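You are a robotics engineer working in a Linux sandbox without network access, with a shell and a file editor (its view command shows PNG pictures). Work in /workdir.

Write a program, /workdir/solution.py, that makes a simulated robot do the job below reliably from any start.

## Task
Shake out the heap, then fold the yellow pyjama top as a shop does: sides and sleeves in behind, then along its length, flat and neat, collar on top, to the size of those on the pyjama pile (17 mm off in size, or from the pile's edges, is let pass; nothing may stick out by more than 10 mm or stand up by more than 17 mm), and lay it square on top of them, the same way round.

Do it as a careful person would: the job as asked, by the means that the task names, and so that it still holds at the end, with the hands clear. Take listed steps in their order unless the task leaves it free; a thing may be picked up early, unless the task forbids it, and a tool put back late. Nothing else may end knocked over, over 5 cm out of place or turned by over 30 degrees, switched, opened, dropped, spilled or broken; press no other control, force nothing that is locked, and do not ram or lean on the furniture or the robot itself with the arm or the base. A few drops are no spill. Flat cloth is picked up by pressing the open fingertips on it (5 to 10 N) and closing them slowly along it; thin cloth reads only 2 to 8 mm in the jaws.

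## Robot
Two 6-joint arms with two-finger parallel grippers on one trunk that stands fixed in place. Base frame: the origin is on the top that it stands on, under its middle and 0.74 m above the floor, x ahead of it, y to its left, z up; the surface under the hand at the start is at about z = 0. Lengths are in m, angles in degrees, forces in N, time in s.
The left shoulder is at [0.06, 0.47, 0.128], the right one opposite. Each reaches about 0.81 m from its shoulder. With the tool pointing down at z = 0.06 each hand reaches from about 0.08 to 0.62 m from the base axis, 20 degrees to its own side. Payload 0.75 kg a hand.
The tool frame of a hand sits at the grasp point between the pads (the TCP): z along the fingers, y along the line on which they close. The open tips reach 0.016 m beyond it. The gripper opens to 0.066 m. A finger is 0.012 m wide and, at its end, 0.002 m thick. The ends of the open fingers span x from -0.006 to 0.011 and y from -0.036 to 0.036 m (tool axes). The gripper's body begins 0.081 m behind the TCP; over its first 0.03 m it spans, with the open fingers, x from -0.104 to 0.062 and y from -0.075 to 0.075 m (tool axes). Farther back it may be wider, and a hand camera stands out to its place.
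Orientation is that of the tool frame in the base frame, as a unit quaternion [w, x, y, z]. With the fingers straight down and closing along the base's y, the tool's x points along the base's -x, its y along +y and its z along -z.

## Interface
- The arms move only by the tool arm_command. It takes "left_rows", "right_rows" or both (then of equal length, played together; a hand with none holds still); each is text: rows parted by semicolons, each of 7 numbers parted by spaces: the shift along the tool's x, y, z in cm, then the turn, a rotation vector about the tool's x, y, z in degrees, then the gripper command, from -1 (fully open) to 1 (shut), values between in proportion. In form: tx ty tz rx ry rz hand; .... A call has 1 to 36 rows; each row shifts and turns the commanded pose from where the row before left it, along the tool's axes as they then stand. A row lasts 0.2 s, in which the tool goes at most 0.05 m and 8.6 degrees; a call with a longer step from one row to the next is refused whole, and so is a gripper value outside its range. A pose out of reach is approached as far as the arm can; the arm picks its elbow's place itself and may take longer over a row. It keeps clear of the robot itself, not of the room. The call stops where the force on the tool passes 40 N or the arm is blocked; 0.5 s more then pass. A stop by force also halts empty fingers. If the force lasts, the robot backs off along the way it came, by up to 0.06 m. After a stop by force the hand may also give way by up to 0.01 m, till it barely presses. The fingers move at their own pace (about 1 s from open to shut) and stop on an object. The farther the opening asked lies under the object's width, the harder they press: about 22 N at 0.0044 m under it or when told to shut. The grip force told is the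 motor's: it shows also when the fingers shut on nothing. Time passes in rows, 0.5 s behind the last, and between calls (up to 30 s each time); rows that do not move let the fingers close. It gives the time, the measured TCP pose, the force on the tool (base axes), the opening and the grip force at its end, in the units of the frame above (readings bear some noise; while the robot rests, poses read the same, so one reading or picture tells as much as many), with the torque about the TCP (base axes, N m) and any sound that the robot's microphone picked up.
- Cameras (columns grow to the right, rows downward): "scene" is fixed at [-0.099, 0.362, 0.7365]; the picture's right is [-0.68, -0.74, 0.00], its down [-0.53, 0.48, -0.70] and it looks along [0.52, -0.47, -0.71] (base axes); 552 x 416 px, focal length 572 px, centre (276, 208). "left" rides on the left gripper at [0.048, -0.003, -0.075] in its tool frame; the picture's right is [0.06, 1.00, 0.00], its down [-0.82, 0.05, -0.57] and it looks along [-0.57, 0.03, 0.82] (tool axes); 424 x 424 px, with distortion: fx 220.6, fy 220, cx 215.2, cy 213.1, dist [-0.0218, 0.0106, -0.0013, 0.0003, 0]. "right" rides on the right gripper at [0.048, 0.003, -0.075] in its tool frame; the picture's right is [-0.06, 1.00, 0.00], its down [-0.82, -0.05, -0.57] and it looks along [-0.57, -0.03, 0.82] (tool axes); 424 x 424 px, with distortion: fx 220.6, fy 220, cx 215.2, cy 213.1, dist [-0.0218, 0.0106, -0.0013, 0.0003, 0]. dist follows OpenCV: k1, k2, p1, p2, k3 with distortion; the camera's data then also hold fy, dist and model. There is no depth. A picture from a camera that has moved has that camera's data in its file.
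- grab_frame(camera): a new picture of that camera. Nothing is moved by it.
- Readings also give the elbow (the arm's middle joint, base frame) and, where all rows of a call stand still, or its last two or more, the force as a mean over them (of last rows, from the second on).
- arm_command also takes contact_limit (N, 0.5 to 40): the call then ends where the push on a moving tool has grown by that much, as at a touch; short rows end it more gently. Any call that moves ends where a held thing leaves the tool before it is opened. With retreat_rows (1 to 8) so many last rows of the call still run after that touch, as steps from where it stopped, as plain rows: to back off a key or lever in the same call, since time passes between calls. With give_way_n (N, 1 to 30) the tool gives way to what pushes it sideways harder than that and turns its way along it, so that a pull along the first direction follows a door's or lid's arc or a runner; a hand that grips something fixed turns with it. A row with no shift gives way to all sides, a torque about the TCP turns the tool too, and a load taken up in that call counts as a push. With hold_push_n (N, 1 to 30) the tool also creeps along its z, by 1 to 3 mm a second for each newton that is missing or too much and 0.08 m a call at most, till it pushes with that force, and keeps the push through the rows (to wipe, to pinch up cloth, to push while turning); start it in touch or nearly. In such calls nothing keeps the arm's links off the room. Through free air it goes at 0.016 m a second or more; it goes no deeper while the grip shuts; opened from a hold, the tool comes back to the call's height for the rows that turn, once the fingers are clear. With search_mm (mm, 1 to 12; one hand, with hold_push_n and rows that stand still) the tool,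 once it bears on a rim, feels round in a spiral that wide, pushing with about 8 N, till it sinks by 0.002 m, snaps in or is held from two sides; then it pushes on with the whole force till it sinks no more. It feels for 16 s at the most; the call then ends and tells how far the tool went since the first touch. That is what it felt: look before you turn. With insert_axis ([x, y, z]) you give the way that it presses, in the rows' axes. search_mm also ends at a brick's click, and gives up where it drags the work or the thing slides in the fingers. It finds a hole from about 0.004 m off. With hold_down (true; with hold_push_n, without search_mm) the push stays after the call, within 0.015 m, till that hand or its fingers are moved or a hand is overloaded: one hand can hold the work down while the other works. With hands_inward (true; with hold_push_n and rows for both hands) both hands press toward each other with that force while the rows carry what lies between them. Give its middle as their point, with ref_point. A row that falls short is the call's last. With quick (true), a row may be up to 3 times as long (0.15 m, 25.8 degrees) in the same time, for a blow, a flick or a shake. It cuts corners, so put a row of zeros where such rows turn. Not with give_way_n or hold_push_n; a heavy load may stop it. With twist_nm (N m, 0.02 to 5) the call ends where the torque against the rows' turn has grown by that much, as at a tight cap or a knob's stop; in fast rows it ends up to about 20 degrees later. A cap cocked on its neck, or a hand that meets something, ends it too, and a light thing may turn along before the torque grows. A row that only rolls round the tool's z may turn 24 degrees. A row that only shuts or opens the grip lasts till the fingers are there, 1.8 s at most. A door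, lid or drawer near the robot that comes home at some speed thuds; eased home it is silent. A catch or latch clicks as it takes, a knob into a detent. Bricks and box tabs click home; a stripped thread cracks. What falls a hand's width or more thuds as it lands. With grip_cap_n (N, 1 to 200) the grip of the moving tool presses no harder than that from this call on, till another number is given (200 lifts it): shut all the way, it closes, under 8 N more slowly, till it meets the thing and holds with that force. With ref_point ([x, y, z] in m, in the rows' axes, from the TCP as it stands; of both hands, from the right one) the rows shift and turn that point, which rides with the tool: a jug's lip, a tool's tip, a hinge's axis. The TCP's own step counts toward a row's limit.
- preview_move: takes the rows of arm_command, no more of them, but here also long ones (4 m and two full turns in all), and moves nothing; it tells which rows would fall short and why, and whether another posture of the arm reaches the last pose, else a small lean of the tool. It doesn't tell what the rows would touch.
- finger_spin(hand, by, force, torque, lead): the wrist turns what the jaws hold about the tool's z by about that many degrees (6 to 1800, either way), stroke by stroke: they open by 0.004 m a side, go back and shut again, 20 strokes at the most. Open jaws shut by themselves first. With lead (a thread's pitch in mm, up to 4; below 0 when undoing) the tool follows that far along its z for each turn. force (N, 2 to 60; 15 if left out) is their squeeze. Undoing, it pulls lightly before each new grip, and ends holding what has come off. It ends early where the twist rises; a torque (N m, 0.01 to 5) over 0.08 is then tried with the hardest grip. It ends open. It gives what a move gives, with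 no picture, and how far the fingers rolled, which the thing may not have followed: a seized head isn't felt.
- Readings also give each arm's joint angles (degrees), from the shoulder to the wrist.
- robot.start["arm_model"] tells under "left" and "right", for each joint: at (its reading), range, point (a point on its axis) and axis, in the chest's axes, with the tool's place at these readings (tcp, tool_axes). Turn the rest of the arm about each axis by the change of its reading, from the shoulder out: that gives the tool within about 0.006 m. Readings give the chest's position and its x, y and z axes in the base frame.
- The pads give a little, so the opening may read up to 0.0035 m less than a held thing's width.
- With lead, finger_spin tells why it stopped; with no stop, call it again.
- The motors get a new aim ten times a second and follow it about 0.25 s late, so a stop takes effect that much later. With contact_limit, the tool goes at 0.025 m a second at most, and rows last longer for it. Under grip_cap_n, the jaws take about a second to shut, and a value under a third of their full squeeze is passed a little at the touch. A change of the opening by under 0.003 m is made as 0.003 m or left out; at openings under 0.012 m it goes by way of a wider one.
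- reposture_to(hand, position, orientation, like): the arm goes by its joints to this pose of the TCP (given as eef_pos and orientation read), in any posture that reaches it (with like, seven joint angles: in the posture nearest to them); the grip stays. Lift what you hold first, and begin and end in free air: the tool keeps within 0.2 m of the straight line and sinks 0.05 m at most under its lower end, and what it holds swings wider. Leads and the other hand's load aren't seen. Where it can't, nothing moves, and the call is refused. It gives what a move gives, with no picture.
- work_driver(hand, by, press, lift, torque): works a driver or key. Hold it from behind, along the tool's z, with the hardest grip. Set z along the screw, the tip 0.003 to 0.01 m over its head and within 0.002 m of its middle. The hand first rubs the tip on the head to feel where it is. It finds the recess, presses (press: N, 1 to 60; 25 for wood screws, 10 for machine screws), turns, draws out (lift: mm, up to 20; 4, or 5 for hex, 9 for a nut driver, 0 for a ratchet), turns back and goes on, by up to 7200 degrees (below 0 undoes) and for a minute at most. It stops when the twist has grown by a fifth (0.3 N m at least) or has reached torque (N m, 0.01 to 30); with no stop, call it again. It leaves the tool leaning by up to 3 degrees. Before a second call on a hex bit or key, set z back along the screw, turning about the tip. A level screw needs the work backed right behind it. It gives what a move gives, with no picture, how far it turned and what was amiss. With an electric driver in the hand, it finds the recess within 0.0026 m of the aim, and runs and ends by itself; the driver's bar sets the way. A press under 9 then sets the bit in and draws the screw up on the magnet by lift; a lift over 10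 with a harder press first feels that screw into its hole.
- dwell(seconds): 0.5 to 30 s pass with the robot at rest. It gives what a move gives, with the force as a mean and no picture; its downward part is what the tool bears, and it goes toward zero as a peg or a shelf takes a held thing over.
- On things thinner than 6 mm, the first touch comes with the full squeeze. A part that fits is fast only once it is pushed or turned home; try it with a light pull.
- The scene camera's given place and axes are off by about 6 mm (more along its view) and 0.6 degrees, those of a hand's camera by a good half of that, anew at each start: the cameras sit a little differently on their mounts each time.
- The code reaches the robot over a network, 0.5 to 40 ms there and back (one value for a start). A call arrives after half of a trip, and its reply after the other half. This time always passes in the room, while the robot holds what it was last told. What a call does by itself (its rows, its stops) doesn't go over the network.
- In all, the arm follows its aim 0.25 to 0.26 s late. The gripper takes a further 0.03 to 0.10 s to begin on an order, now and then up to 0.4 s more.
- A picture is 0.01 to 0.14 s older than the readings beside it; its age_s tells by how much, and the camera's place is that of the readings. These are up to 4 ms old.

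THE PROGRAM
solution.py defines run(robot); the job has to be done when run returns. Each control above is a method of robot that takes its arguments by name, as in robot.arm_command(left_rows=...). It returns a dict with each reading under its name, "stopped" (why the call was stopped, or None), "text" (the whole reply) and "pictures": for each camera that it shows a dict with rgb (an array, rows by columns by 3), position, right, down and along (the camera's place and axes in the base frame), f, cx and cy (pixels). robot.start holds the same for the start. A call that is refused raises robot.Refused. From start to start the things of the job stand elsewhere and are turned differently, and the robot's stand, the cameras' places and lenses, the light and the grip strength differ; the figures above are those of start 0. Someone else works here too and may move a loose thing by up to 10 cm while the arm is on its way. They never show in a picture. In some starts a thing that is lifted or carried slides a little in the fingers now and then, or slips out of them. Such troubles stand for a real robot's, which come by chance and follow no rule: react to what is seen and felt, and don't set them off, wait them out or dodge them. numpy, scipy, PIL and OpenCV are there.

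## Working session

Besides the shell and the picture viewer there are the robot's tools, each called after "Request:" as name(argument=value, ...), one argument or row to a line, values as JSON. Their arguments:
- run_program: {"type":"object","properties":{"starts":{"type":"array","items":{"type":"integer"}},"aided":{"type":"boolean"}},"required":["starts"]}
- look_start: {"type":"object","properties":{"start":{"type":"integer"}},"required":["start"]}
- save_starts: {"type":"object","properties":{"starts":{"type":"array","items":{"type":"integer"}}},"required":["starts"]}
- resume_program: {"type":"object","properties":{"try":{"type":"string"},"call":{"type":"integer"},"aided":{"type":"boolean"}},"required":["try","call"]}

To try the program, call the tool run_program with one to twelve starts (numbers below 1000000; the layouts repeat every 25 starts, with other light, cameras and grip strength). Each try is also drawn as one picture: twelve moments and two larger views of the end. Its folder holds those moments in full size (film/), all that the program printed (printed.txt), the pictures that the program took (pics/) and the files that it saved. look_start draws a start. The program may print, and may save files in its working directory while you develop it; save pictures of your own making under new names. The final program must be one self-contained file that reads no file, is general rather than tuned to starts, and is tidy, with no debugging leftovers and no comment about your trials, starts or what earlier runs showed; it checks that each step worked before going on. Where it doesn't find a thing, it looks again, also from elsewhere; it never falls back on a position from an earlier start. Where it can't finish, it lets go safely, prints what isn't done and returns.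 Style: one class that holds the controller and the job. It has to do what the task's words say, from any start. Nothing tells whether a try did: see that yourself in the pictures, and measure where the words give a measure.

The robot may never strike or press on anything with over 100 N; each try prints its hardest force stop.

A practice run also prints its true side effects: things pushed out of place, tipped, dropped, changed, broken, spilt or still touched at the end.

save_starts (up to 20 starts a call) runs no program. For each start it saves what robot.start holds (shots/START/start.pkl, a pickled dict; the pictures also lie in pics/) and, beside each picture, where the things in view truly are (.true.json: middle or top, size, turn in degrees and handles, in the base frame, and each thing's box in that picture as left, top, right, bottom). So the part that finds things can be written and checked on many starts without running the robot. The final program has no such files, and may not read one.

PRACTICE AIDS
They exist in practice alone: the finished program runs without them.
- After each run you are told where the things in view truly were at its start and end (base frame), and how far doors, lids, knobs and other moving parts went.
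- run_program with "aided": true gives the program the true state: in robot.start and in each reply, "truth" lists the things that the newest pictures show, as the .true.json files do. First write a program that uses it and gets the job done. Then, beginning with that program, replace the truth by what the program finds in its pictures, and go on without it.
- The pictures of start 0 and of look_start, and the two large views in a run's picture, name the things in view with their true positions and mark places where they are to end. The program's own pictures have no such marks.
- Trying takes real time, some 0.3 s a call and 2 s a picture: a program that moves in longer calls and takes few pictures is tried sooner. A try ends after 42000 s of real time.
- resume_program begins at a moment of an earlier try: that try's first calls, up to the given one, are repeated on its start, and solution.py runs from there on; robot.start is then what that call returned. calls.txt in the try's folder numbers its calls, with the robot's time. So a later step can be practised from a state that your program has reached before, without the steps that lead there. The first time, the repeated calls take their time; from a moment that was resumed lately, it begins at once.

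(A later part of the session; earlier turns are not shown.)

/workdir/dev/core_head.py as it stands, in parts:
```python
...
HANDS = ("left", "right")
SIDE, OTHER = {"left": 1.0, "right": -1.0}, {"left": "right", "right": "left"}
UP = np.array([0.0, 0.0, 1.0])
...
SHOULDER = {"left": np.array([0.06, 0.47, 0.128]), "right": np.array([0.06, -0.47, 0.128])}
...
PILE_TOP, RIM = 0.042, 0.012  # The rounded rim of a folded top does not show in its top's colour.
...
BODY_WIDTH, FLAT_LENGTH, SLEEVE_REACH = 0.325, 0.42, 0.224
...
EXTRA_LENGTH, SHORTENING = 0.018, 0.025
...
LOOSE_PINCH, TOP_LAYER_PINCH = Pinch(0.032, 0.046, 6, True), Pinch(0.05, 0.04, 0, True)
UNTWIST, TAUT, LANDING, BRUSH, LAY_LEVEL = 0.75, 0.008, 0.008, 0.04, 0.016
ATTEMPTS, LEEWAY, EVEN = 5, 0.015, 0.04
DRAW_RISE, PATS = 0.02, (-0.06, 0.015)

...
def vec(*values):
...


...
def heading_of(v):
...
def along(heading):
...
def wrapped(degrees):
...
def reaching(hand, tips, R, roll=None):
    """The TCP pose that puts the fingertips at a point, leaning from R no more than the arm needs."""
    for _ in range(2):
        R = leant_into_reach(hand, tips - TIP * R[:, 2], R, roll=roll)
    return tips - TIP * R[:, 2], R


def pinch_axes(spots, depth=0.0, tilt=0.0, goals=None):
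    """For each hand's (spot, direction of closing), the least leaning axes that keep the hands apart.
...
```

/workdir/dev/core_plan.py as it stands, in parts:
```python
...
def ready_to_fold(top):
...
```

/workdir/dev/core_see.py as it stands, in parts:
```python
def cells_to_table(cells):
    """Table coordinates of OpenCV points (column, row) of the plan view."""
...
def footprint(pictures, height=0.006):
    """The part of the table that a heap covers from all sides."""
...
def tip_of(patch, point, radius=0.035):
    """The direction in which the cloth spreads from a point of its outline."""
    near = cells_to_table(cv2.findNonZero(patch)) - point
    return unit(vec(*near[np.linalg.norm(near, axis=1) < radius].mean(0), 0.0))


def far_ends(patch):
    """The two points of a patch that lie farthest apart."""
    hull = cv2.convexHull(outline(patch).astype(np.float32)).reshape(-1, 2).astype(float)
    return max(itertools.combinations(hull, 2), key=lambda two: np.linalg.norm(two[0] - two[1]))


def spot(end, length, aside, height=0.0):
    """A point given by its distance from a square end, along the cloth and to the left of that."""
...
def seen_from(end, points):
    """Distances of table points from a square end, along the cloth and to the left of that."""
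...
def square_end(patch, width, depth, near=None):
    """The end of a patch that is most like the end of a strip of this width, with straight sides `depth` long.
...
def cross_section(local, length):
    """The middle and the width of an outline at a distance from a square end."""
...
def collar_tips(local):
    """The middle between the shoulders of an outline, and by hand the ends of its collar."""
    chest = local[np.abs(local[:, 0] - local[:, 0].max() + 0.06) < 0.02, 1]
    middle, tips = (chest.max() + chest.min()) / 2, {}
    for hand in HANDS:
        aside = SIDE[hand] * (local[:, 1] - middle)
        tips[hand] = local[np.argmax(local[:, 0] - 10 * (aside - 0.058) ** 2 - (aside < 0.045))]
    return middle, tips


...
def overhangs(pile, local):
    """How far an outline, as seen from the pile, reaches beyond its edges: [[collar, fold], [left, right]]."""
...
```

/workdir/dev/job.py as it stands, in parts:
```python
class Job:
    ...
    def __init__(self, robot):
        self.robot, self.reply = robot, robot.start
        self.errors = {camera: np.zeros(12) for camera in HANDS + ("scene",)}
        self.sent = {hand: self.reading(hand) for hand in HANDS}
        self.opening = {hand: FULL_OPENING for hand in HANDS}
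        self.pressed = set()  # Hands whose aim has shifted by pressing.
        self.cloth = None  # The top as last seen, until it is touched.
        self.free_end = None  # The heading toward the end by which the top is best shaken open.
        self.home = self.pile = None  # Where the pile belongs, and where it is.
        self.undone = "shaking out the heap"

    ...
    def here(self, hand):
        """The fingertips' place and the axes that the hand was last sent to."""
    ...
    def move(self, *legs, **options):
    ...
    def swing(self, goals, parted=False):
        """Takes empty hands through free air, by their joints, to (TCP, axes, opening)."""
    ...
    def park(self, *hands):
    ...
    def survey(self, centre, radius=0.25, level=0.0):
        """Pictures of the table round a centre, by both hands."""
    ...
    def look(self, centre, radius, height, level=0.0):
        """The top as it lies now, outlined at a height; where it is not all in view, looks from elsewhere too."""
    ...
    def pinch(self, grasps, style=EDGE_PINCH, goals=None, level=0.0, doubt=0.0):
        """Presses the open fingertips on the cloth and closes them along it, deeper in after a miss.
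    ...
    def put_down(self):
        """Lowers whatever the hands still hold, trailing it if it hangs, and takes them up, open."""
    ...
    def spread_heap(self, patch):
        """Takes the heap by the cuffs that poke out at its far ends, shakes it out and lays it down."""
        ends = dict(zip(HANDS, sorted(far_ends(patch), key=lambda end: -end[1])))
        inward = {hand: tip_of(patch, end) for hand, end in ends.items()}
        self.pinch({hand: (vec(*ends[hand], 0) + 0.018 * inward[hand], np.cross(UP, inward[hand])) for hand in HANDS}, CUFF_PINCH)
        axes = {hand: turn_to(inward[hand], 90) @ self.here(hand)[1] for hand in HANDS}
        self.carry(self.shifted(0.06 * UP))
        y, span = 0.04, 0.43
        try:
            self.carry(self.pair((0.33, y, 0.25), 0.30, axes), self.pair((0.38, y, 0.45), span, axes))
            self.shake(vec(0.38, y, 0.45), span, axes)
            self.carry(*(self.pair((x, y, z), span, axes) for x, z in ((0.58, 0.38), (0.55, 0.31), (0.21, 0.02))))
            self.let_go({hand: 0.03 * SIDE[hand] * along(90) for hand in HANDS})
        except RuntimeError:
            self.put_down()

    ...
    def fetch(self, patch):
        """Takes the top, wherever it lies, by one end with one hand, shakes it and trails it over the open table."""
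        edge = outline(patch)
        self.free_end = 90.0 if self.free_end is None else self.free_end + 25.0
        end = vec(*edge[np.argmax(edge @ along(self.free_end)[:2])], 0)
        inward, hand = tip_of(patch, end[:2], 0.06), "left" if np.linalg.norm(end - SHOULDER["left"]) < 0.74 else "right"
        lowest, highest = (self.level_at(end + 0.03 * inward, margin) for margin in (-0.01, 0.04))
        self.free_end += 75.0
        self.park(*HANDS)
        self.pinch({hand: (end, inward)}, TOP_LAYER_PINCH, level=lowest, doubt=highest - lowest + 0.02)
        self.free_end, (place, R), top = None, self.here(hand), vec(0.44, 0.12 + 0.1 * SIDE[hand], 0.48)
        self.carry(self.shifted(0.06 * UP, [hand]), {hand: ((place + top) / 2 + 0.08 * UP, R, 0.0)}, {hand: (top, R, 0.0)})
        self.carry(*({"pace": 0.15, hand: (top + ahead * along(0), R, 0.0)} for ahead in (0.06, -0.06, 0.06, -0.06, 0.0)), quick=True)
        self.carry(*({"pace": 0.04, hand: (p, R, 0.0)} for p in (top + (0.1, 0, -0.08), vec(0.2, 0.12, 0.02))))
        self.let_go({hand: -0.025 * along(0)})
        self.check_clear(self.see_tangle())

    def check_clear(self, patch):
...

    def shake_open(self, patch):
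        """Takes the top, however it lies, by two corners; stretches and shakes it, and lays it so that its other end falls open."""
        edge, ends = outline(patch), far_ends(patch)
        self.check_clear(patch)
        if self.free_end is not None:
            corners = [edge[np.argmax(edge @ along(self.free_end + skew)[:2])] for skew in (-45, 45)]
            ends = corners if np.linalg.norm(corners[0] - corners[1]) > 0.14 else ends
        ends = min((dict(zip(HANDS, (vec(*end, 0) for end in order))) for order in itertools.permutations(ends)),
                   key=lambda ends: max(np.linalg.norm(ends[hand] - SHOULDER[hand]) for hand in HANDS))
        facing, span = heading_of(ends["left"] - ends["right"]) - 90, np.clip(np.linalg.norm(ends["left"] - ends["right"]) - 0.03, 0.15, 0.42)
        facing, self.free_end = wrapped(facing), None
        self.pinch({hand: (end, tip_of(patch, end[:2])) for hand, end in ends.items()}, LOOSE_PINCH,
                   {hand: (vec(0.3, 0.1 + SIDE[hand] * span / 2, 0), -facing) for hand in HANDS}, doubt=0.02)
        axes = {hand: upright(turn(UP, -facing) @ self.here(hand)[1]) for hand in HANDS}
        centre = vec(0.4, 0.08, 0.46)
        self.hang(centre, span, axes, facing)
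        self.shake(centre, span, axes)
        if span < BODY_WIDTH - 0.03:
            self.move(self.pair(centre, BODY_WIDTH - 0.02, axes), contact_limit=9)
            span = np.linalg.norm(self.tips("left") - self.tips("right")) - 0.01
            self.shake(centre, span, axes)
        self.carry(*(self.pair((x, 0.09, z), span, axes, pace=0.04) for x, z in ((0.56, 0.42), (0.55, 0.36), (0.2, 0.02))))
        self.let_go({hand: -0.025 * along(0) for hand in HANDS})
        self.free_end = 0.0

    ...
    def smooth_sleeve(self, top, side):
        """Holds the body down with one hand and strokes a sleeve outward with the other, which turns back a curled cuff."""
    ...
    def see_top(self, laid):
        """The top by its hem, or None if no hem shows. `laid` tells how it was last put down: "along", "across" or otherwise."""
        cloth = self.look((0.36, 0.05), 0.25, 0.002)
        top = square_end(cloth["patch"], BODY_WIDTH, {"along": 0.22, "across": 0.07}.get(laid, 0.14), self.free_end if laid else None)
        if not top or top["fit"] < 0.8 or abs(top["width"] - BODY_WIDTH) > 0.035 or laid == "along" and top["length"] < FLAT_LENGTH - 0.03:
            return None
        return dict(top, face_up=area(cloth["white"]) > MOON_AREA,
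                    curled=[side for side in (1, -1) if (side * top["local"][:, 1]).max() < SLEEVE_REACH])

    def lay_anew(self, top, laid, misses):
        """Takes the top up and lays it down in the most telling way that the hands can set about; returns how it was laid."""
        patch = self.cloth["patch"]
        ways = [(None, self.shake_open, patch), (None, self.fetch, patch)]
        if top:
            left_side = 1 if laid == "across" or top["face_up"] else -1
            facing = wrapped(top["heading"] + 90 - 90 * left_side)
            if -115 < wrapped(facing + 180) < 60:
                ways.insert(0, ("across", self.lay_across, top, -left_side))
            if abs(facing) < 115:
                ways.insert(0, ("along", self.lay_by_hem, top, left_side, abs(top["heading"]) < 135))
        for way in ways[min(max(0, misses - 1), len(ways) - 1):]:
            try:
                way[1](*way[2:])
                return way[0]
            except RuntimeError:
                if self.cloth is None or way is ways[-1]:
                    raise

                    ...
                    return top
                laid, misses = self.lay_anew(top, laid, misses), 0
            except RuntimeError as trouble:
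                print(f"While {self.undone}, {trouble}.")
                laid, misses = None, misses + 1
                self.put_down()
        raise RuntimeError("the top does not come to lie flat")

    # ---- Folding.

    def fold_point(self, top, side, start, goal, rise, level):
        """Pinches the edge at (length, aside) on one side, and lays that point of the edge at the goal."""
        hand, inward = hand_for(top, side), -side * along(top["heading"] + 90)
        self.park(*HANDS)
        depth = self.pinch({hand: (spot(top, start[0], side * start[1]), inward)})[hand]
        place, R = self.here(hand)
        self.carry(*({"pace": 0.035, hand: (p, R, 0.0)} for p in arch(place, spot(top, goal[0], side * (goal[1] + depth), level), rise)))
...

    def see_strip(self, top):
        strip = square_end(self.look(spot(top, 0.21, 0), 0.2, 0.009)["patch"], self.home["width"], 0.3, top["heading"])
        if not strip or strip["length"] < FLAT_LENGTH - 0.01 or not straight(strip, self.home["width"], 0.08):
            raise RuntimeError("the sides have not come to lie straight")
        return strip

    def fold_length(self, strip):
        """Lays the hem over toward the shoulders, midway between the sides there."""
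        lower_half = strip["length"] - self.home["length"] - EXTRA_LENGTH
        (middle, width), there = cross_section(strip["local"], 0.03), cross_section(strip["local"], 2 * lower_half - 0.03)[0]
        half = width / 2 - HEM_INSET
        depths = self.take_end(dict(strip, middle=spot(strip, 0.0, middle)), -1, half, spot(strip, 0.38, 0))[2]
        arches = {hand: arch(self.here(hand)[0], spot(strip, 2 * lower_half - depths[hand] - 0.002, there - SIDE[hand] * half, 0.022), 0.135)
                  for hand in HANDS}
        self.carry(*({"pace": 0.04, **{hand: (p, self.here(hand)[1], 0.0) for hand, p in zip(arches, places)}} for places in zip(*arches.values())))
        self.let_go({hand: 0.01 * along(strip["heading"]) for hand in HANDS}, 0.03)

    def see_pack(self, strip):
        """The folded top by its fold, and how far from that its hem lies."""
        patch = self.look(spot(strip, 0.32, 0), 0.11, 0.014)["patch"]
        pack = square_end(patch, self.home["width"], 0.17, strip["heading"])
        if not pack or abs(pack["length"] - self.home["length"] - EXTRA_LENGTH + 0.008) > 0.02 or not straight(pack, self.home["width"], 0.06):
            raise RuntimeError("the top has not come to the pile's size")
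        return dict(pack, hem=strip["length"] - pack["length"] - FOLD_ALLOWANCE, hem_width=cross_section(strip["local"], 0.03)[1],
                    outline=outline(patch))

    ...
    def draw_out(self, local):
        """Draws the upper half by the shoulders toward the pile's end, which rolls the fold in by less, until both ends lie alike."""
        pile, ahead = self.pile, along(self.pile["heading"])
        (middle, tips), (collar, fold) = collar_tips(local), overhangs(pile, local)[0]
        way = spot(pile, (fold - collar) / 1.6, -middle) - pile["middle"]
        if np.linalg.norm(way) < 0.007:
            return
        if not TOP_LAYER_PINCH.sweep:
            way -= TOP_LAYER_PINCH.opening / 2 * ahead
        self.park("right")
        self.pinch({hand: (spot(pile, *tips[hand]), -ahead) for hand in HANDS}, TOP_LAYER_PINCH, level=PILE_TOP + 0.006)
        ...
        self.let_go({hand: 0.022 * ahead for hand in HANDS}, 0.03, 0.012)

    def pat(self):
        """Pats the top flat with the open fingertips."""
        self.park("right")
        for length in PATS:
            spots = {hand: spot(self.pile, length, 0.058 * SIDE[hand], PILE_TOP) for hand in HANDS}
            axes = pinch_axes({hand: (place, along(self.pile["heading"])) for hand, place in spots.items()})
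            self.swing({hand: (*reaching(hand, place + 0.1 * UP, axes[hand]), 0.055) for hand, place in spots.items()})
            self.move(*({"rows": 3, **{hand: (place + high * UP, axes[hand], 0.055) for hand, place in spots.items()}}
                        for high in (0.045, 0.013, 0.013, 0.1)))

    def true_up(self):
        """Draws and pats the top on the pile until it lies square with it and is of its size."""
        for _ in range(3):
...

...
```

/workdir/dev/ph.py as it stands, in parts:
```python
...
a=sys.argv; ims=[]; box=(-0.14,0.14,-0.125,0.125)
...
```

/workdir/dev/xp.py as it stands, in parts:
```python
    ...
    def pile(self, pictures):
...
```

```bash
cd /workdir; python3 /tmp/hc.py 027,028 2>&1 | cut -c1-220; cat dev/pk.py; cat dev/mv.py
```

```text
75 hem w 160 strip R,L v  13 -19 u  33  22 | pack v  33 -18 u 398 404 | laid v  28 -28 u  36  42 | over R,L  -6  11 gaps L,R 0.0036 0.0053 ['0.0036', '0.0034'] -0.34 0.641
77 hem w 154 strip R,L v  16   4 u  23  21 | pack v  24  -3 u 391 396 | laid v  19  -9 u  45  50 | over R,L   6  -7 gaps L,R 0.0061 0.0048 ['0.0038', '0.0045'] -0.34 0.572
78 hem w 148 strip R,L v  11  -5 u   8  10 | pack v  44 -12 u 357 374 | laid v  23 -23 u  52  83 | over R,L -18  12 gaps L,R 0.0056 0.0037 ['0.0037', '0.0037'] -0.34 0.641
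79 hem w 146 strip R,L v  19   5 u   7  15 | pack v  15   2 u 375 379 | laid v   4   4 u  36  25 | over R,L  -1   3 gaps L,R 0.0048 0.0036 ['0.0044', '0.0036'] -0.34 0.641
80 hem w 150 strip R,L v  28 -27 u  26  21 | pack v  25 -31 u 371 380 | laid v   7 -26 u  41  28 | over R,L  -6  10 gaps L,R 0.0022 0.0034 ['0.0022', '0.0034'] -0.42 0.705
82 hem w 166 strip R,L v  18 -11 u  14  10 | pack v  23 -12 u 366 388 | laid v  23 -31 u  23  52 | over R,L  -5  15 gaps L,R 0.0063 0.0053 ['0.0061', '0.0032'] -0.25 0.641
83 hem w 156 strip R,L v  34  -2 u  12  21 | pack v  48  -2 u 393 395 | laid v  37  -6 u  31  33 | over R,L   4   3 gaps L,R 0.0032 0.0072 ['0.0026', '0.0032'] -0.34 0.705
86 hem w 162 strip R,L v  29  -5 u  36  35 | pack v  47  -7 u 382 398 | laid v  44 -19 u  31  50 | over R,L  15  11 gaps L,R 0.0024 0.0024 ['0.0024', '0.0024'] -0.42 0.705
89 hem w 157 strip R,L v   0 -11 u  16  16 | pack v   8 -11 u 383 390 | laid v   9  -9 u  47  41 | over R,L  -5  -2 gaps L,R 0.0041 0.0037 ['0.0041', '0.0035'] -0.25 0.705
90 hem w 152 strip R,L v  14   6 u   7  16 | pack v  16   0 u 394 396 | laid v   7  -2 u  36  34 | over R,L -10  -7 gaps L,R 0.0064 0.0069 ['0.0037', '0.0053'] -0.25 0.705
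95 hem w 136 strip R,L v  22  -9 u  16  22 | pack v  36  -5 u 385 381 | laid v  11 -35 u  14 -36 | over R,L  -4   8 gaps L,R 0.0043 0.0051 ['0.0037', '0.0034'] -0.42 0.641
98 hem w 151 strip R,L v  21   1 u  25  21 | pack v  20   7 u 346 374 | laid v  19  -1 u  18  43 | over R,L   3   7 gaps L,R 0.0057 0.0053 ['0.0026', '0.0024'] -0.34 0.705
100 hem w 167 strip R,L v  17 -16 u  21  14 | pack v  46 -17 u 373 396 | laid v  41 -22 u  27  44 | over R,L  -1  -3 gaps L,R 0.0075 0.0052 ['0.0034', '0.0047'] -0.42 0.641
102 hem w 158 strip R,L v  33  12 u  18  30 | pack v  43   0 u 374 378 | laid v  27 -11 u  41  54 | over R,L   9  -1 gaps L,R 0.0062 0.0057 ['0.0051', '0.0054'] -0.42 0.572
103 hem w 170 strip R,L v  17 -15 u  16   8 | pack v  31 -16 u 376 386 | laid v  28 -11 u  36  57 | over R,L  20 -14 gaps L,R 0.0038 0.006 ['0.0036', '0.0036'] -0.25 0.572
104 hem w 174 strip R,L v  20 -13 u   7   4 | pack v  59 -19 u 344 368 | laid v  50 -18 u  32  57 | over R,L  -3  -4 gaps L,R 0.0076 0.0065 ['0.0032', '0.0031'] -0.34 0.641
105 hem w 191 strip R,L v  55 -13 u  29  27 | pack v  62 -13 u 343 363 | laid v  64 -20 u  50  38 | over R,L  23  15 gaps L,R 0.002 0.0027 ['0.002', '0.0016'] -0.49 0.641
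107 hem w 162 strip R,L v   4  -1 u  20  10 | pack v  23 -10 u 333 362 | laid v  21  -8 u  14  45 | over R,L   4  -7 gaps L,R 0.0055 0.0055 ['0.0049', '0.0052'] -0.34 0.572
108 hem w 156 strip R,L v  26  -1 u  15   9 | pack v  42 -13 u 359 380 | laid v  34  -2 u  29  47 | over R,L  -4   0 gaps L,R 0.0033 0.0076 ['0.003', '0.003'] -0.42 0.641
111 hem w 155 strip R,L v  17 -28 u  19  20 | pack v  26 -43 u 388 385 | laid v   6 -62 u  40  63 | over R,L -12  23 gaps L,R 0.007 0.0066 ['0.0031', '0.0031'] -0.49 -0.49
114 hem w 166 strip R,L v  13 -15 u  13  13 | pack v  48 -15 u 387 391 | laid v  43 -12 u  43  37 | over R,L   0  -5 gaps L,R 0.0064 0.0044 ['0.0042', '0.0044'] -0.34 0.641
115 hem w 166 strip R,L v  21   1 u  20  17 | pack v  43 -21 u 349 367 | laid v  27 -19 u  31  48 | over R,L  12  -5 gaps L,R 0.0039 0.0056 ['0.0036', '0.0034'] -0.34 0.641
120 hem w 162 strip R,L v  17 -11 u  20   9 | pack v  41 -10 u 363 383 | laid v  33  -4 u  40  64 | over R,L  12 -12 gaps L,R 0.0066 0.0063 ['0.005', '0.0056'] -0.25 0.641
123 hem w 164 strip R,L v  14 -15 u   9   8 | pack v  22 -16 u 371 379 | laid v  15 -11 u  45  53 | over R,L  -8  -2 gaps L,R 0.0065 0.006 ['0.0034', '0.0031'] -0.34 0.572
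"""pk.py run starts: last pack view before the lay, in its own frame (mirrored as it will lie), beside the first laid view"""
exec(open("/workdir/dev/pv.py").read().split("a=sys.argv; ims=[]; box=(-0.15")[0])
a=sys.argv; ims=[]; box=(-0.15,0.15,-0.13,0.13)
for dd in sorted(glob.glob(f'/workdir/runs/{a[1]}_start*'),key=lambda d:int(d.split('start')[1])):
    s=dd.split('start')[1]
    if a[2]!='all' and s not in a[2].split(','): continue
    fs=files(a[1],['pack','laid'],[s]); k=[i for i,f in enumerate(fs) if 'laid' in f]
    if not k: continue
    d=load_keep(fs[k[0]-1]); e=square_end(cloth_in(d['pics'],0.014)['patch'],0.18,0.17,180); c=spot(e,0.1145,0); h=e['heading']
    m=mosaic(framed(d,c,h),0.02,2,box,power=5)[:300,:260].copy(); t=d['truth']
    L=lambda P:(np.array(P)[...,:2]-c[:2])@np.stack([along(h),along(h+90)],1)[:2]
    for P in t['own_corners'][:2]: u,v=L(P); cv2.circle(m,(int(130-1000*v),int(150-1000*u)),3,(0,0,255),1)
    m=m[:,::-1].copy()
    d=load_keep(fs[k[0]]); c,h=d['piles'][True]; h+=90; t=d['truth']
    n=mosaic(framed(d,c,h),0.062,2,box,power=5)[:300,:260].copy()
    for P in t['own_corners'][:2]: u,v=L(P); cv2.circle(n,(int(130-1000*v),int(150-1000*u)),3,(0,0,255),1)
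    for q in (m,n): cv2.rectangle(q,(130-95,150-115),(130+95,150+115),(255,255,255),1)
    cv2.putText(m,s,(4,14),0,0.5,(255,255,255),1); ims+=[m,n]
vw.sheet(ims,6,'/workdir/pics/v.png')
"""mv.py run tags [starts] [cols] [up]: mosaics of surveys"""
exec(open('/workdir/dev/tl.py').read())
def load_keep(f):
    d=vw.load(f)
    for p in d['pics']: place(p,d['errors'])
    return d
def mos(f,box=(0.04,0.64,-0.28,0.36),up=1.4,h=0.004,mark=True):
    h={"laid":0.06,"final":0.06,"pile":0.04,"pack":0.02,"strip":0.012}.get(os.path.basename(f)[5:-4],h)
    d=load_keep(f); im=mosaic([p for p in d['pics'] if p['camera']!='scene'],h,up,box,power=5); t=d['truth']
    im=vw.grid(im,*box,CELL/up,0.1)
    if t and mark:
        for p,c in zip(t['own_corners']+[t['neck']],[(255,0,0),(255,0,255),(0,0,255),(0,255,255),(0,255,0)]): cv2.circle(im,px(p,box,up),3,c,1)
    cv2.putText(im,f.split('/')[-2].split('start')[1]+' '+os.path.basename(f)[:-4]+(' z%.3f'%t['top_z'] if t else ''),(40,14),0,0.5,(255,255,255),1)
    return im
def files(run,tags,starts=None):
    ds=sorted(glob.glob(f'/workdir/runs/{run}_start*'),key=lambda d:int(d.split('start')[1]))
    return [f for d in ds if not starts or d.split('start')[1] in starts for f in sorted(glob.glob(d+'/k*.pkl')) if os.path.basename(f)[5:-4] in tags]
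if __name__=='__main__':
    a=sys.argv; starts=a[3].split(',') if len(a)>3 and a[3]!='all' else None
    box=eval(a[6]) if len(a)>6 else (0.04,0.64,-0.28,0.36)
    vw.sheet([mos(f,box,up=float(a[5]) if len(a)>5 else 1.4) for f in files(a[1],a[2].split(','),starts)],int(a[4]) if len(a)>4 else 4,'/workdir/pics/v.png')
```

```bash
cd /workdir; grep -h "contact_limit" runs/028_start*/log.txt | cut -c1-230 | head -30; cat /tmp/rec.py; grep -c "PINCH shake_open left" runs/028_start*/log.txt | paste -sd' '
```

```text
[703.5 5711 #540]    1 {'contact_limit': 9} l [0.401 0.23  0.463] e[ 1. -2.  4.] F[-4.9, 1.5, -7.6] g0.0029 r [ 0.402 -0.066  0.446] e[  2.   6. -13.] F[-1.9, -1.1, -3.9] g0.0026 
[742.5 6061 #575]    1 {'contact_limit': 9} l [0.4   0.23  0.462] e[ 0. -2.  2.] F[-1.0, 0.4, -1.7] g0.0021 r [ 0.397 -0.07   0.455] e[-3.  3. -5.] F[-3.7, -4.0, -6.8] g0.0026 
[809.7 6628 #640]    1 {'contact_limit': 9} l [0.401 0.23  0.465] e[ 2. -3.  5.] F[-1.2, 0.5, -2.8] g0.0023 r [ 0.403 -0.065  0.455] e[ 3.  7. -4.] F[-3.1, -2.9, -3.9] g0.0023 
[849.0 6923 #675]    2 {'contact_limit': 9} l [0.398 0.185 0.448] e[0. 0. 0.] F[-1.8, -0.6, -5.6] g0.0026 r [ 0.398 -0.017  0.441] e[0. 0. 0.] F[1.6, 5.1, 3.4] g0.0021 stopped in row 2 (left hand): the force on the tool changed by
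[931.5 7593 #740]    2 {'contact_limit': 9} l [0.395 0.202 0.451] e[0. 0. 0.] F[-1.8, -3.2, -3.1] g0.0026 r [ 0.392 -0.034  0.433] e[0. 0. 0.] F[0.6, 6.6, 0.3] g0.0026 stopped in row 2 (right hand): the force on the tool changed b
[972.6 7919 #775]    1 {'contact_limit': 9} l [0.402 0.23  0.465] e[ 2. -3.  5.] F[-3.4, 2.1, -5.6] g0.0023 r [ 0.401 -0.065  0.457] e[ 1.  7. -3.] F[-0.1, 0.4, -1.0] g0.0029 
[1011.8 8201 #810]    2 {'contact_limit': 9} l [0.397 0.207 0.449] e[0. 0. 0.] F[-4.0, -2.0, -6.7] g0.0021 r [ 0.396 -0.043  0.439] e[0. 0. 0.] F[2.8, 6.4, 3.5] g0.0018 stopped in row 2 (left hand): the force on the tool changed b
[1048.6 8456 #845]    1 {'contact_limit': 9} l [0.405 0.226 0.459] e[ 5. -6. -1.] F[-1.5, 1.1, -4.0] g0.0031 r [ 0.401 -0.066  0.448] e[  1.   6. -11.] F[-2.4, -2.7, -5.4] g0.0034 
[1087.8 8742 #880]    2 {'contact_limit': 9} l [0.399 0.187 0.449] e[0. 0. 0.] F[1.9, -5.4, 3.0] g0.0021 r [ 0.396 -0.022  0.429] e[0. 0. 0.] F[0.6, 5.1, 2.3] g0.0026 stopped in row 2 (right hand): the force on the tool changed by
[1127.2 9057 #915]    1 {'contact_limit': 9} l [0.403 0.227 0.452] e[ 3. -5. -7.] F[-0.3, 0.5, -2.3] g0.0031 r [ 0.404 -0.061  0.441] e[  5.  11. -19.] F[3.2, 3.4, 1.7] g0.0029 
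[701.6 5965 #513]    1 {'contact_limit': 9} l [0.402 0.224 0.457] e[ 3. -9. -3.] F[-3.0, -1.6, -6.0] g0.0024 r [ 0.405 -0.059  0.442] e[  5.  14. -17.] F[0.6, 4.8, -1.2] g0.0032 
[833.6 6973 #638]    1 {'contact_limit': 9} l [0.399 0.229 0.462] e[-1. -3.  2.] F[-3.0, 2.1, -7.1] g0.003 r [ 0.401 -0.072  0.464] e[1. 1. 4.] F[-4.6, -3.8, -6.1] g0.0024 
[900.0 7481 #703]    1 {'contact_limit': 9} l [0.403 0.227 0.455] e[ 4. -5. -5.] F[-2.4, 0.6, -4.8] g0.0027 r [ 0.406 -0.067  0.454] e[ 6.  6. -5.] F[-1.4, -1.8, -5.5] g0.0022 
[939.4 7805 #738]    1 {'contact_limit': 9} l [0.402 0.227 0.463] e[ 3. -5.  3.] F[-3.3, 2.0, -5.8] g0.0027 r [ 0.403 -0.066  0.447] e[  3.   7. -12.] F[0.5, 1.2, -0.1] g0.0024 
[1008.3 8318 #803]    2 {'contact_limit': 9} l [0.395 0.208 0.464] e[0. 0. 0.] F[-2.0, -2.9, -2.3] g0.003 r [ 0.397 -0.042  0.435] e[0. 0. 0.] F[-0.1, 5.8, 2.6] g0.0016 stopped in row 2 (right hand): the force on the tool changed 
[1120.9 9205 #898]    1 {'contact_limit': 9} l [0.399 0.225 0.462] e[-0. -7.  3.] F[-4.0, -0.1, -7.7] g0.003 r [ 0.402 -0.064  0.445] e[  2.   9. -14.] F[0.1, 0.7, -3.3] g0.0038 
[803.0 6633 #588]    1 {'contact_limit': 9} l [0.402 0.231 0.464] e[ 2. -2.  5.] F[-0.2, -1.4, 0.6] g0.0026 r [ 0.408 -0.065  0.439] e[  9.   8. -20.] F[0.4, -0.7, -3.5] g0.0024 
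[869.7 7169 #653]    1 {'contact_limit': 9} l [0.403 0.231 0.463] e[ 3. -2.  3.] F[-1.9, 1.7, -4.4] g0.0022 r [ 0.402 -0.069  0.452] e[ 2.  4. -8.] F[-3.6, -4.0, -5.8] g0.0028 
[939.3 7783 #718]    1 {'contact_limit': 9} l [0.401 0.232 0.463] e[ 1. -1.  3.] F[-3.5, 2.6, -6.8] g0.0024 r [ 0.4   -0.071  0.458] e[ 1.  2. -2.] F[-2.8, -3.4, -5.5] g0.0032 
[982.9 8099 #753]    2 {'contact_limit': 9} l [0.393 0.197 0.46 ] e[0. 0. 0.] F[0.5, -5.0, 0.7] g0.0024 r [ 0.395 -0.027  0.432] e[0. 0. 0.] F[0.4, 4.3, 1.5] g0.0022 stopped in row 2 (right hand): the force on the tool changed by 
[1057.6 8619 #818]    2 {'contact_limit': 9} l [0.396 0.21  0.457] e[0. 0. 0.] F[1.7, -5.7, 4.3] g0.0022 r [ 0.395 -0.046  0.45 ] e[0. 0. 0.] F[-3.4, -0.4, -7.0] g0.0028 stopped in row 2 (left hand): the force on the tool changed 
[1133.2 9209 #883]    2 {'contact_limit': 9} l [0.395 0.208 0.462] e[0. 0. 0.] F[2.5, -5.2, 4.3] g0.002 r [ 0.395 -0.044  0.434] e[0. 0. 0.] F[-0.9, 3.3, 0.4] g0.002 stopped in row 2 (left hand): the force on the tool changed by a
[1167.5 9445 #918]    1 {'contact_limit': 9} l [0.404 0.23  0.454] e[ 4. -3. -6.] F[-1.0, 1.0, -4.0] g0.0022 r [ 0.401 -0.067  0.453] e[ 1.  6. -7.] F[-3.0, -3.3, -6.4] g0.0028 
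[640.7 5640 #493]    1 {'contact_limit': 9} l [0.399 0.222 0.463] e[ -1. -10.   2.] F[-2.1, 1.1, -2.2] g0.0027 r [ 0.403 -0.068  0.453] e[ 4.  4. -7.] F[-3.8, -3.2, -5.5] g0.0023 
[685.2 6042 #529]    2 {'contact_limit': 9} l [0.402 0.227 0.465] e[ 2. -5.  5.] F[-4.8, 2.2, -7.6] g0.0023 r [ 0.407 -0.059  0.436] e[  8.  14. -23.] F[1.0, 1.4, -1.1] g0.005 
[729.6 6381 #565]    2 {'contact_limit': 9} l [0.401 0.199 0.457] e[0. 0. 0.] F[3.0, -5.3, 4.8] g0.0025 r [ 0.394 -0.035  0.454] e[0. 0. 0.] F[-0.8, 1.5, -2.1] g0.0023 stopped in row 2 (left hand): the force on the tool changed by
[764.3 6642 #600]    1 {'contact_limit': 9} l [0.401 0.23  0.468] e[ 1. -2.  8.] F[1.4, -1.3, 3.5] g0.002 r [ 0.4   -0.064  0.466] e[0. 9. 6.] F[-3.4, -3.0, -5.7] g0.0023 
[800.1 6928 #635]    2 {'contact_limit': 9} l [0.393 0.209 0.466] e[0. 0. 0.] F[1.0, -4.9, 3.6] g0.0027 r [ 0.39  -0.052  0.463] e[0. 0. 0.] F[0.5, 2.5, 0.6] g0.0016 stopped in row 2 (left hand): the force on the tool changed by a
[841.3 7307 #670]    2 {'contact_limit': 9} l [0.393 0.211 0.469] e[0. 0. 0.] F[-3.3, -1.3, -6.1] g0.0025 r [ 0.389 -0.052  0.465] e[0. 0. 0.] F[1.2, 6.0, 2.6] g0.0032 stopped in row 2 (left hand): the force on the tool changed by
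[878.5 7587 #705]    2 {'contact_limit': 9} l [0.396 0.225 0.469] e[-3. -7.  8.] F[-3.8, 0.4, -7.0] g0.0025 r [ 0.407 -0.057  0.433] e[  8.  16. -26.] F[1.1, 3.6, -2.4] g0.0018 
exec(open('/workdir/dev/mv.py').read().split("if __name__")[0])
ims=[]
for s in sys.argv[2].split(','):
    fs=files(sys.argv[1],['tangle','top'],[s]); k=[i for i,f in enumerate(fs) if 'tangle' in f]
    if not k: print(s,'none'); continue
    fs=[f for f in fs[k[0]:] if 'top' in f][:int(sys.argv[3])]
    row=[mos(f,(0.02,0.68,-0.26,0.4),up=0.62) for f in fs]
    ims+=row+[np.zeros_like(row[0])]*(int(sys.argv[3])-len(row))
vw.sheet(ims,int(sys.argv[3]),'/workdir/pics/v.png')
runs/028_start100/log.txt:14 runs/028_start102/log.txt:14 runs/028_start103/log.txt:12 runs/028_start104/log.txt:13 runs/028_start105/log.txt:13 runs/028_start107/log.txt:12 runs/028_start108/log.txt:13 runs/028_start111/log.txt:2 runs/028_start114/log.txt:8 runs/028_start115/log.txt:14 runs/028_start120/log.txt:4 runs/028_start123/log.txt:8
```

```bash
cd /workdir/dev; cp job.py old/job_028.py; cp core_see.py old/core_see_028.py; cp core_head.py old/core_head_028.py
python3 - <<'EOF'
import re
def sub(path, a, b, n=1):
    s=open(path).read(); assert s.count(a)==n, (path, a[:60], s.count(a)); open(path,'w').write(s.replace(a,b))
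J='job.py'
sub(J,'self.free_end = None  # The heading toward the end by which the top is best shaken open.','self.free_end = 0.0  # The heading toward the end of the top that the hands did not hold last.')
# fetch
sub(J,'''        edge = outline(patch)
        self.free_end = 90.0 if self.free_end is None else self.free_end + 25.0
        end = vec(*edge[np.argmax(edge @ along(self.free_end)[:2])], 0)
        inward, hand''','''        end = extreme(patch, self.free_end + 25.0)
        inward, hand''')
sub(J,'''        self.free_end += 75.0
''','''        self.free_end += 100.0
''')
sub(J,'self.free_end, (place, R), top = None, self.here(hand)','self.free_end, (place, R), top = 0.0, self.here(hand)')
sub(J,'tip_of(patch, end[:2], 0.06)','tip_of(patch, end, 0.06)')
# shake_open
sub(J,'''    def shake_open(self, patch):
        """Takes the top, however it lies, by two corners; stretches and shakes it, and lays it so that its other end falls open."""
        edge, ends = outline(patch), far_ends(patch)
        self.check_clear(patch)
        if self.free_end is not None:
            corners = [edge[np.argmax(edge @ along(self.free_end + skew)[:2])] for skew in (-45, 45)]
            ends = corners if np.linalg.norm(corners[0] - corners[1]) > 0.14 else ends
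        ends = min((dict(zip(HANDS, (vec(*end, 0) for end in order))) for order in itertools.permutations(ends)),
                   key=lambda ends: max(np.linalg.norm(ends[hand] - SHOULDER[hand]) for hand in HANDS))
        facing, span = heading_of(ends["left"] - ends["right"]) - 90, np.clip(np.linalg.norm(ends["left"] - ends["right"]) - 0.03, 0.15, 0.42)
        facing, self.free_end = wrapped(facing), None
        self.pinch({hand: (end, tip_of(patch, end[:2])) for hand, end in ends.items()}, LOOSE_PINCH,
                   {hand: (vec(0.3, 0.1 + SIDE[hand] * span / 2, 0), -facing) for hand in HANDS}, doubt=0.02)
''','''    def shake_open(self, patch, heading):
        """Takes the top by its two corners toward a heading; stretches and shakes it, and lays it so that its other end falls open."""
        self.check_clear(patch)
        ends = min((dict(zip(HANDS, order)) for order in itertools.permutations(corners_toward(patch, heading))),
                   key=lambda ends: max(np.linalg.norm(ends[hand] - SHOULDER[hand]) for hand in HANDS))
        apart = ends["left"] - ends["right"]
        facing, span = wrapped(heading_of(apart) - 90), np.clip(np.linalg.norm(apart) - 0.03, 0.12, 0.42)
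        self.pinch({hand: (end, tip_of(patch, end)) for hand, end in ends.items()}, LOOSE_PINCH,
                   {hand: (vec(0.3, 0.1 + SIDE[hand] * span / 2, 0), -facing) for hand in HANDS}, doubt=0.02)
''')
sub(J,'''        self.pinch({hand: (vec(*ends[hand], 0) + 0.018 * inward[hand]''','''        self.pinch({hand: (ends[hand] + 0.018 * inward[hand]''')
# see_top, lay_anew, lay_flat
sub(J,'''`laid` tells how it was last put down: "along", "across" or otherwise."""
        cloth = self.look((0.36, 0.05), 0.25, 0.002)
        top = square_end(cloth["patch"], BODY_WIDTH, {"along": 0.22, "across": 0.07}.get(laid, 0.14), self.free_end if laid else None)
''','''`laid` tells how it was last put down: "along", "across" or otherwise."""
        cloth, depths = self.look((0.36, 0.05), 0.25, 0.002), {"along": 0.22, "across": 0.07}
        top = square_end(cloth["patch"], BODY_WIDTH, depths.get(laid, 0.14), self.free_end if laid in depths else None)
''')
s=open(J).read(); a=s.index('    def lay_anew('); b=s.index('    # ---- Folding.')
s=s[:a]+'''    def lay_anew(self, top, laid, repeats, misses):
        """Takes the top up and lays it down in the most telling way that the hands can set about; returns how it was laid.

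        A way that has been repeated often, or has lately missed, yields to the next.
        """
        patch = self.cloth["patch"]
        free_end = top["heading"] if top else -90.0 if laid == "shaken" and repeats % 3 == 0 else self.free_end
        ways = [("shaken", self.shake_open, patch, heading) for heading in (free_end, free_end - 90.0)] + [("fetched", self.fetch, patch)]
        if top and (laid != "along" or repeats < 4):
            left_side = 1 if laid == "across" or top["face_up"] else -1
            facing = wrapped(top["heading"] + 90 - 90 * left_side)
            if -115 < wrapped(facing + 180) < 60:
                ways.insert(0, ("across", self.lay_across, top, -left_side))
            if abs(facing) < 115:
                ways.insert(0, ("along", self.lay_by_hem, top, left_side, abs(top["heading"]) < 135))
        for way in ways[min(max(0, misses - 1), len(ways) - 1):]:
            try:
                way[1](*way[2:])
                return way[0]
            except RuntimeError:
                if self.cloth is None or way is ways[-1]:
                    raise

    def lay_flat(self):
        """Lays the top by its hem, one way and the other, until it lies flat, front down, with its collar toward the robot."""
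        laid, repeats, misses = None, 0, 0
        for _ in range(ROUNDS):
            try:
                top = self.see_top(laid)
                if top and laid == "along" and top["curled"]:
                    for side in top["curled"]:
                        self.smooth_sleeve(top, side)
                    top = self.see_top(laid)
                if top and laid == "along" and ready_to_fold(top):
                    return top
                before, laid = laid, self.lay_anew(top, laid, repeats, misses)
                repeats, misses = 1 + repeats * (laid == before), 0
            except RuntimeError as trouble:
                print(f"While {self.undone}, {trouble}.")
                laid, misses = None, misses + 1
                self.put_down()
        raise RuntimeError("the top does not come to lie flat")

'''+s[b:]
open(J,'w').write(s)
# strip
sub(J,'''    def see_strip(self, top):
        strip =''','''    def see_strip(self, top):
        """The top with its sides folded in, and from close by the middle and the width of its hem."""
        strip =''')
sub(J,'''            raise RuntimeError("the sides have not come to lie straight")
        return strip
''','''            raise RuntimeError("the sides have not come to lie straight")
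        close = footprint(self.survey(spot(strip, 0.05, 0), 0.12), 0.009)
        return dict(strip, hem=cross_section(seen_from(strip, outline(close)), 0.03))
''')
sub(J,'(middle, width), there = cross_section(strip["local"], 0.03), cross_section','(middle, width), there = strip["hem"], cross_section')
sub(J,'''hem_width=cross_section(strip["local"], 0.03)[1],
                    outline=outline(patch))''','''hem_width=strip["hem"][1], outline=outline(patch))''')
# draw
sub(J,'''        (middle, tips), (collar, fold) = collar_tips(local), overhangs(pile, local)[0]
        way = spot(pile, (fold - collar) / 1.6, -middle) - pile["middle"]
        if np.linalg.norm(way) < 0.007:
            return
        if not TOP_LAYER_PINCH.sweep:
            way -= TOP_LAYER_PINCH.opening / 2 * ahead
''','''        tips, (collar, fold) = collar_tips(local), overhangs(pile, local)[0]
        if -0.014 < fold - collar < 0.008:
            return
        way = (math.copysign(DRAW_SLACK, fold - collar) + (fold - collar) / 1.15) * ahead
''')
s=open(J).read(); a=s.index('    def pat('); b=s.index('    def true_up(')
s=s[:a]+'''    def pat(self):
        """Pats the top flat with the open fingertips."""
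        self.park("right")
        for length, asides in PATS:
            spots = {hand: spot(self.pile, length, aside, PILE_TOP) for hand, aside in zip(HANDS, asides)}
            axes = pinch_axes({hand: (place, along(self.pile["heading"])) for hand, place in spots.items()})
            self.swing({hand: (*reaching(hand, place + 0.1 * UP, axes[hand]), 0.055) for hand, place in spots.items()})
            self.move(*({"rows": 3, **{hand: (place + high * UP, axes[hand], 0.055) for hand, place in spots.items()}}
                        for high in (0.045, 0.013, 0.013, 0.1)))

'''+s[b:]
open(J,'w').write(s)
S='core_see.py'
sub(S,'''    near = cells_to_table(cv2.findNonZero(patch)) - point
''','''    near = cells_to_table(cv2.findNonZero(patch)) - point[:2]
''')
sub(S,'''    hull = cv2.convexHull(outline(patch).astype(np.float32)).reshape(-1, 2).astype(float)
    return max(itertools.combinations(hull, 2), key=lambda two: np.linalg.norm(two[0] - two[1]))
''','''    hull = [vec(*point, 0) for point in cv2.convexHull(outline(patch).astype(np.float32)).reshape(-1, 2)]
    return max(itertools.combinations(hull, 2), key=lambda two: np.linalg.norm(two[0] - two[1]))


def extreme(patch, heading):
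    """The point of a patch that lies farthest toward a heading."""
    edge = outline(patch)
    return vec(*edge[np.argmax(edge @ along(heading)[:2])], 0)


def corners_toward(patch, heading):
    """The two corners of a patch's end toward a heading, far enough apart for both hands."""
    for skew in (45, 58, 68):
        corners = extreme(patch, heading - skew), extreme(patch, heading + skew)
        if np.linalg.norm(corners[0] - corners[1]) > 0.11:
            return corners
    return far_ends(patch)
''')
sub(S,'''    """The middle between the shoulders of an outline, and by hand the ends of its collar."""''','''    """By hand, the ends of the collar in an outline."""''')
sub(S,'    return middle, tips\n','    return tips\n')
H='core_head.py'
sub(H,'''0.04, 0.016
ATTEMPTS, LEEWAY, EVEN = 5, 0.015, 0.04
DRAW_RISE, PATS = 0.02, (-0.06, 0.015)''','''0.04, 0.02
ATTEMPTS, ROUNDS, LEEWAY, EVEN = 5, 16, 0.015, 0.04
DRAW_RISE, DRAW_SLACK = 0.02, 0.01
PATS = ((0.035, (0.058, -0.058)), (-0.03, (0.066, -0.03)), (-0.03, (0.022, -0.074)))''')
EOF
cat /workdir/dev/ph.py; cd /workdir; python3 dev/ph.py 028 100,102,104,107,108,114,115,120 -1 4
```

```text
"""ph.py run starts which cols: mosaic + height map of the k-th laid keep"""
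exec(open("/workdir/dev/pv.py").read().split("a=sys.argv; ims=[]; box=(-0.15")[0])
a=sys.argv; ims=[]; box=(-0.14,0.14,-0.125,0.125)
for dd in sorted(glob.glob(f'/workdir/runs/{a[1]}_start*'),key=lambda d:int(d.split('start')[1])):
    s=dd.split('start')[1]
    if a[2]!='all' and s not in a[2].split(','): continue
    fs=files(a[1],['laid'],[s])
    for k in a[3].split(','):
        if not fs or int(k)>=len(fs): continue
        d=load_keep(fs[int(k)]); t=d['truth']
        if d['piles']: c,h=d['piles'][True]; h+=90
        else: c,h=d['pile']['middle'],d['pile']['heading']
        pics=framed(d,c,h); H,S=heights(pics,box,np.arange(0,0.056,0.0015)+0.042); H-=0.042
        im=cv2.applyColorMap(np.clip(H/0.05*255,0,255).astype('u1'),cv2.COLORMAP_TURBO)[::-1,::-1,::-1].copy(); im[S[::-1,::-1]<0.1]//=4
        inner=np.zeros(H.shape,bool); inner[45:-45,45:-45]=True; ok=inner&(S>0.1)
        cv2.putText(im,s+(' z%.3f'%(t['top_z']-.042) if t else ''),(4,14),0,0.5,(255,255,255),1); cv2.rectangle(im,(125-95,140-115),(125+95,140+115),(255,255,255),1)
        for j in range(6): cv2.rectangle(im,(10+20*j,268),(30+20*j,278),tuple(int(c) for c in cv2.applyColorMap(np.uint8([[min(255,51*j)]]),cv2.COLORMAP_TURBO)[0,0,::-1]),-1)
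        print(s,k,'true peak',t and round(t['top_z']-.042,3),'pctl 20/50/80/99',np.percentile(H[ok],[20,50,80,99]).round(3) if ok.any() else None,'valid %.2f'%(ok.sum()/inner.sum())); ims.append(im)
vw.sheet(ims,int(a[4]),'/workdir/pics/v.png')
100 -1 true peak 0.035 pctl 20/50/80/99 [0.021 0.027 0.029 0.038] valid 0.98
102 -1 true peak 0.033 pctl 20/50/80/99 [0.019 0.026 0.03  0.048] valid 0.81
104 -1 true peak 0.036 pctl 20/50/80/99 [0.026 0.03  0.033 0.048] valid 0.59
107 -1 true peak 0.039 pctl 20/50/80/99 [0.016 0.024 0.032 0.049] valid 0.91
108 -1 true peak 0.03 pctl 20/50/80/99 [0.021 0.026 0.03  0.054] valid 0.78
114 -1 true peak 0.038 pctl 20/50/80/99 [0.019 0.027 0.033 0.039] valid 0.70
115 -1 true peak 0.037 pctl 20/50/80/99 [0.016 0.026 0.033 0.056] valid 0.80
120 -1 true peak 0.037 pctl 20/50/80/99 [0.021 0.027 0.03  0.036] valid 0.83
```

View /workdir/pics/v.png

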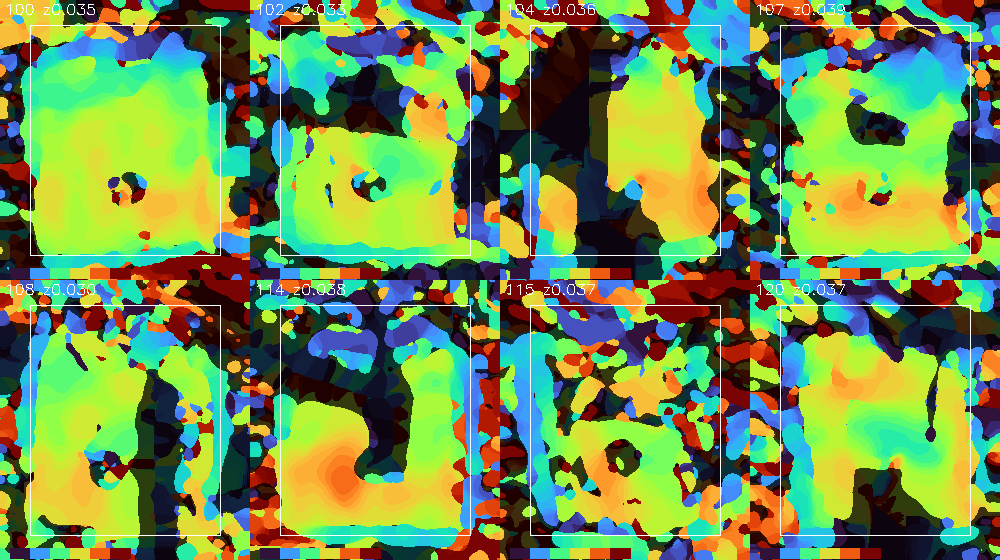

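```bash
cd /workdir/dev; sed -i 's/^PATS = .*/PATS = ((0.035, (0.058, -0.058)), (-0.03, (0.07, -0.024)), (-0.03, (0.024, -0.07)))/' core_head.py
cat > v11.py <<'EOF'


def variant(s, attempt):
    order = [0, 2, 3, 4, 5, 7, 8, 11, 14, 15, 20, 23]
    k = (order.index(s % 25) if s % 25 in order else s % 12) + max(0, attempt - 1)
    v = dict(ATTEMPTS=2, FORCED=1, CAP=10000)
    v.update(EXTRA_LENGTH=(0.02, 0.024)[k % 2])
    return v
EOF
./mk devrun.py v11.py; time ./fk
```

```text
1:While laying the top on the pile, forced: shaking it out anew. sim time 818 
2: While laying the top on the pile, forced: shaking it out anew. sim time 812 
3: While laying the top on the pile, forced: shaking it out anew. sim time 825 
4: While laying the top on the pile, forced: shaking it out anew. sim time 818 
5: While laying the top on the pile, forced: shaking it out anew. sim time 822 
6: While laying the top on the pile, forced: shaking it out anew. sim time 828 
7: While laying the top on the pile, forced: shaking it out anew. sim time 814 
8: While laying the top on the pile, forced: shaking it out anew. sim time 803 
9: While laying the top on the pile, forced: shaking it out anew. sim time 833 
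10: While laying the top on the pile, forced: shaking it out anew. sim time 821 
11: While laying the top on the pile, forced: shaking it out anew. sim time 830 
12: While laying the top on the pile, forced: shaking it out anew. sim time 857 
13: While laying the top on the pile, forced: shaking it out anew. sim time 849 
14: While laying the top on the pile, forced: shaking it out anew. sim time 819 
15: While laying the top on the pile, forced: shaking it out anew. sim time 818 
16: While laying the top on the pile, forced: shaking it out anew. sim time 807 
17: While laying the top on the pile, forced: shaking it out anew. sim time 818 
18: While laying the top on the pile, forced: shaking it out anew. sim time 798 
19: While laying the top on the pile, forced: shaking it out anew. sim time 820 
20: While laying the top on the pile, forced: shaking it out anew. sim time 805 
21: While laying the top on the pile, forced: shaking it out anew. sim time 830 
22: While laying the top on the pile, forced: shaking it out anew. sim time 845 
23: While laying the top on the pile, forced: shaking it out anew. sim time 804 
24: While laying the top on the pile, forced: shaking it out anew. sim time 817 
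25: While laying the top on the pile, forced: shaking it out anew. sim time 812 
26:
real	4m57.438s
user	8m23.099s
sys	0m41.835s
```

```bash
cd /workdir; grep -n "GOOD\|PRINT" /tmp/fk_start4/log.txt; python3 - <<'EOF'
exec(open('/workdir/solution.py').read().split('import inspect')[0])
import re
for n in (0,2,4,7,11,14,20,23):
    L=open(f'/tmp/fk_start{n}/log.txt').read()
    m=re.findall(r"FIND_PILE \{'middle': array\(\[([^\]]*)\]\), 'heading': ([-0-9.]*)",L)
    x,h=m[2]; pile=dict(middle=np.array(eval('['+x+']')),heading=float(h))
    out=[]
    for length,asides in PATS:
        spots={hand:spot(pile,length,a,PILE_TOP) for hand,a in zip(HANDS,asides)}
        ax=pinch_axes({hand:(p,along(pile['heading'])) for hand,p in spots.items()})
        out.append([(round(math.degrees(math.acos(-R[2,2]))), round(wrapped(2*(heading_of(R[:,1])-pile['heading']))/2)) for R in ax.values()])
    print(n,pile['middle'].round(2),round(pile['heading']),out)
EOF
```

```text
252:[384.9 11 #342] GOOD 1
253:[384.9 11 #342] PRINT While laying the top on the pile, forced: shaking it out anew.
522:[797.5 22 #696] GOOD 2
536:[821.5 22 #710] PRINT done
537:[821.5 22 #710] PRINT 4 real 22
0 [ 0.36 -0.16  0.  ] 7 [[(40, 0), (0, 0)], [(20, 0), (40, 0)], [(30, 0), (25, 0)]]
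2 [ 0.3  -0.21  0.  ] 21 [[(40, 0), (0, 0)], [(30, 0), (25, 0)], [(35, 0), (20, 0)]]
4 [ 0.44 -0.13  0.  ] 33 [[(40, 0), (0, 0)], [(45, 0), (5, 0)], [(45, 0), (5, 0)]]
7 [ 0.29 -0.22  0.  ] 19 [[(40, 0), (0, 0)], [(30, 0), (25, 0)], [(35, 0), (20, 0)]]
11 [ 0.4  -0.16  0.  ] 23 [[(40, 0), (0, 0)], [(30, 0), (25, 0)], [(45, 0), (5, 0)]]
14 [ 0.26 -0.18  0.  ] -5 [[(25, 0), (25, 0)], [(20, 0), (40, 0)], [(30, 0), (25, 0)]]
20 [ 0.45 -0.13  0.  ] 32 [[(40, 0), (0, 0)], [(45, 0), (5, 0)], [(45, 0), (5, 0)]]
23 [ 0.43 -0.14  0.  ] 32 [[(40, 0), (0, 0)], [(45, 0), (5, 0)], [(45, 0), (5, 0)]]
```

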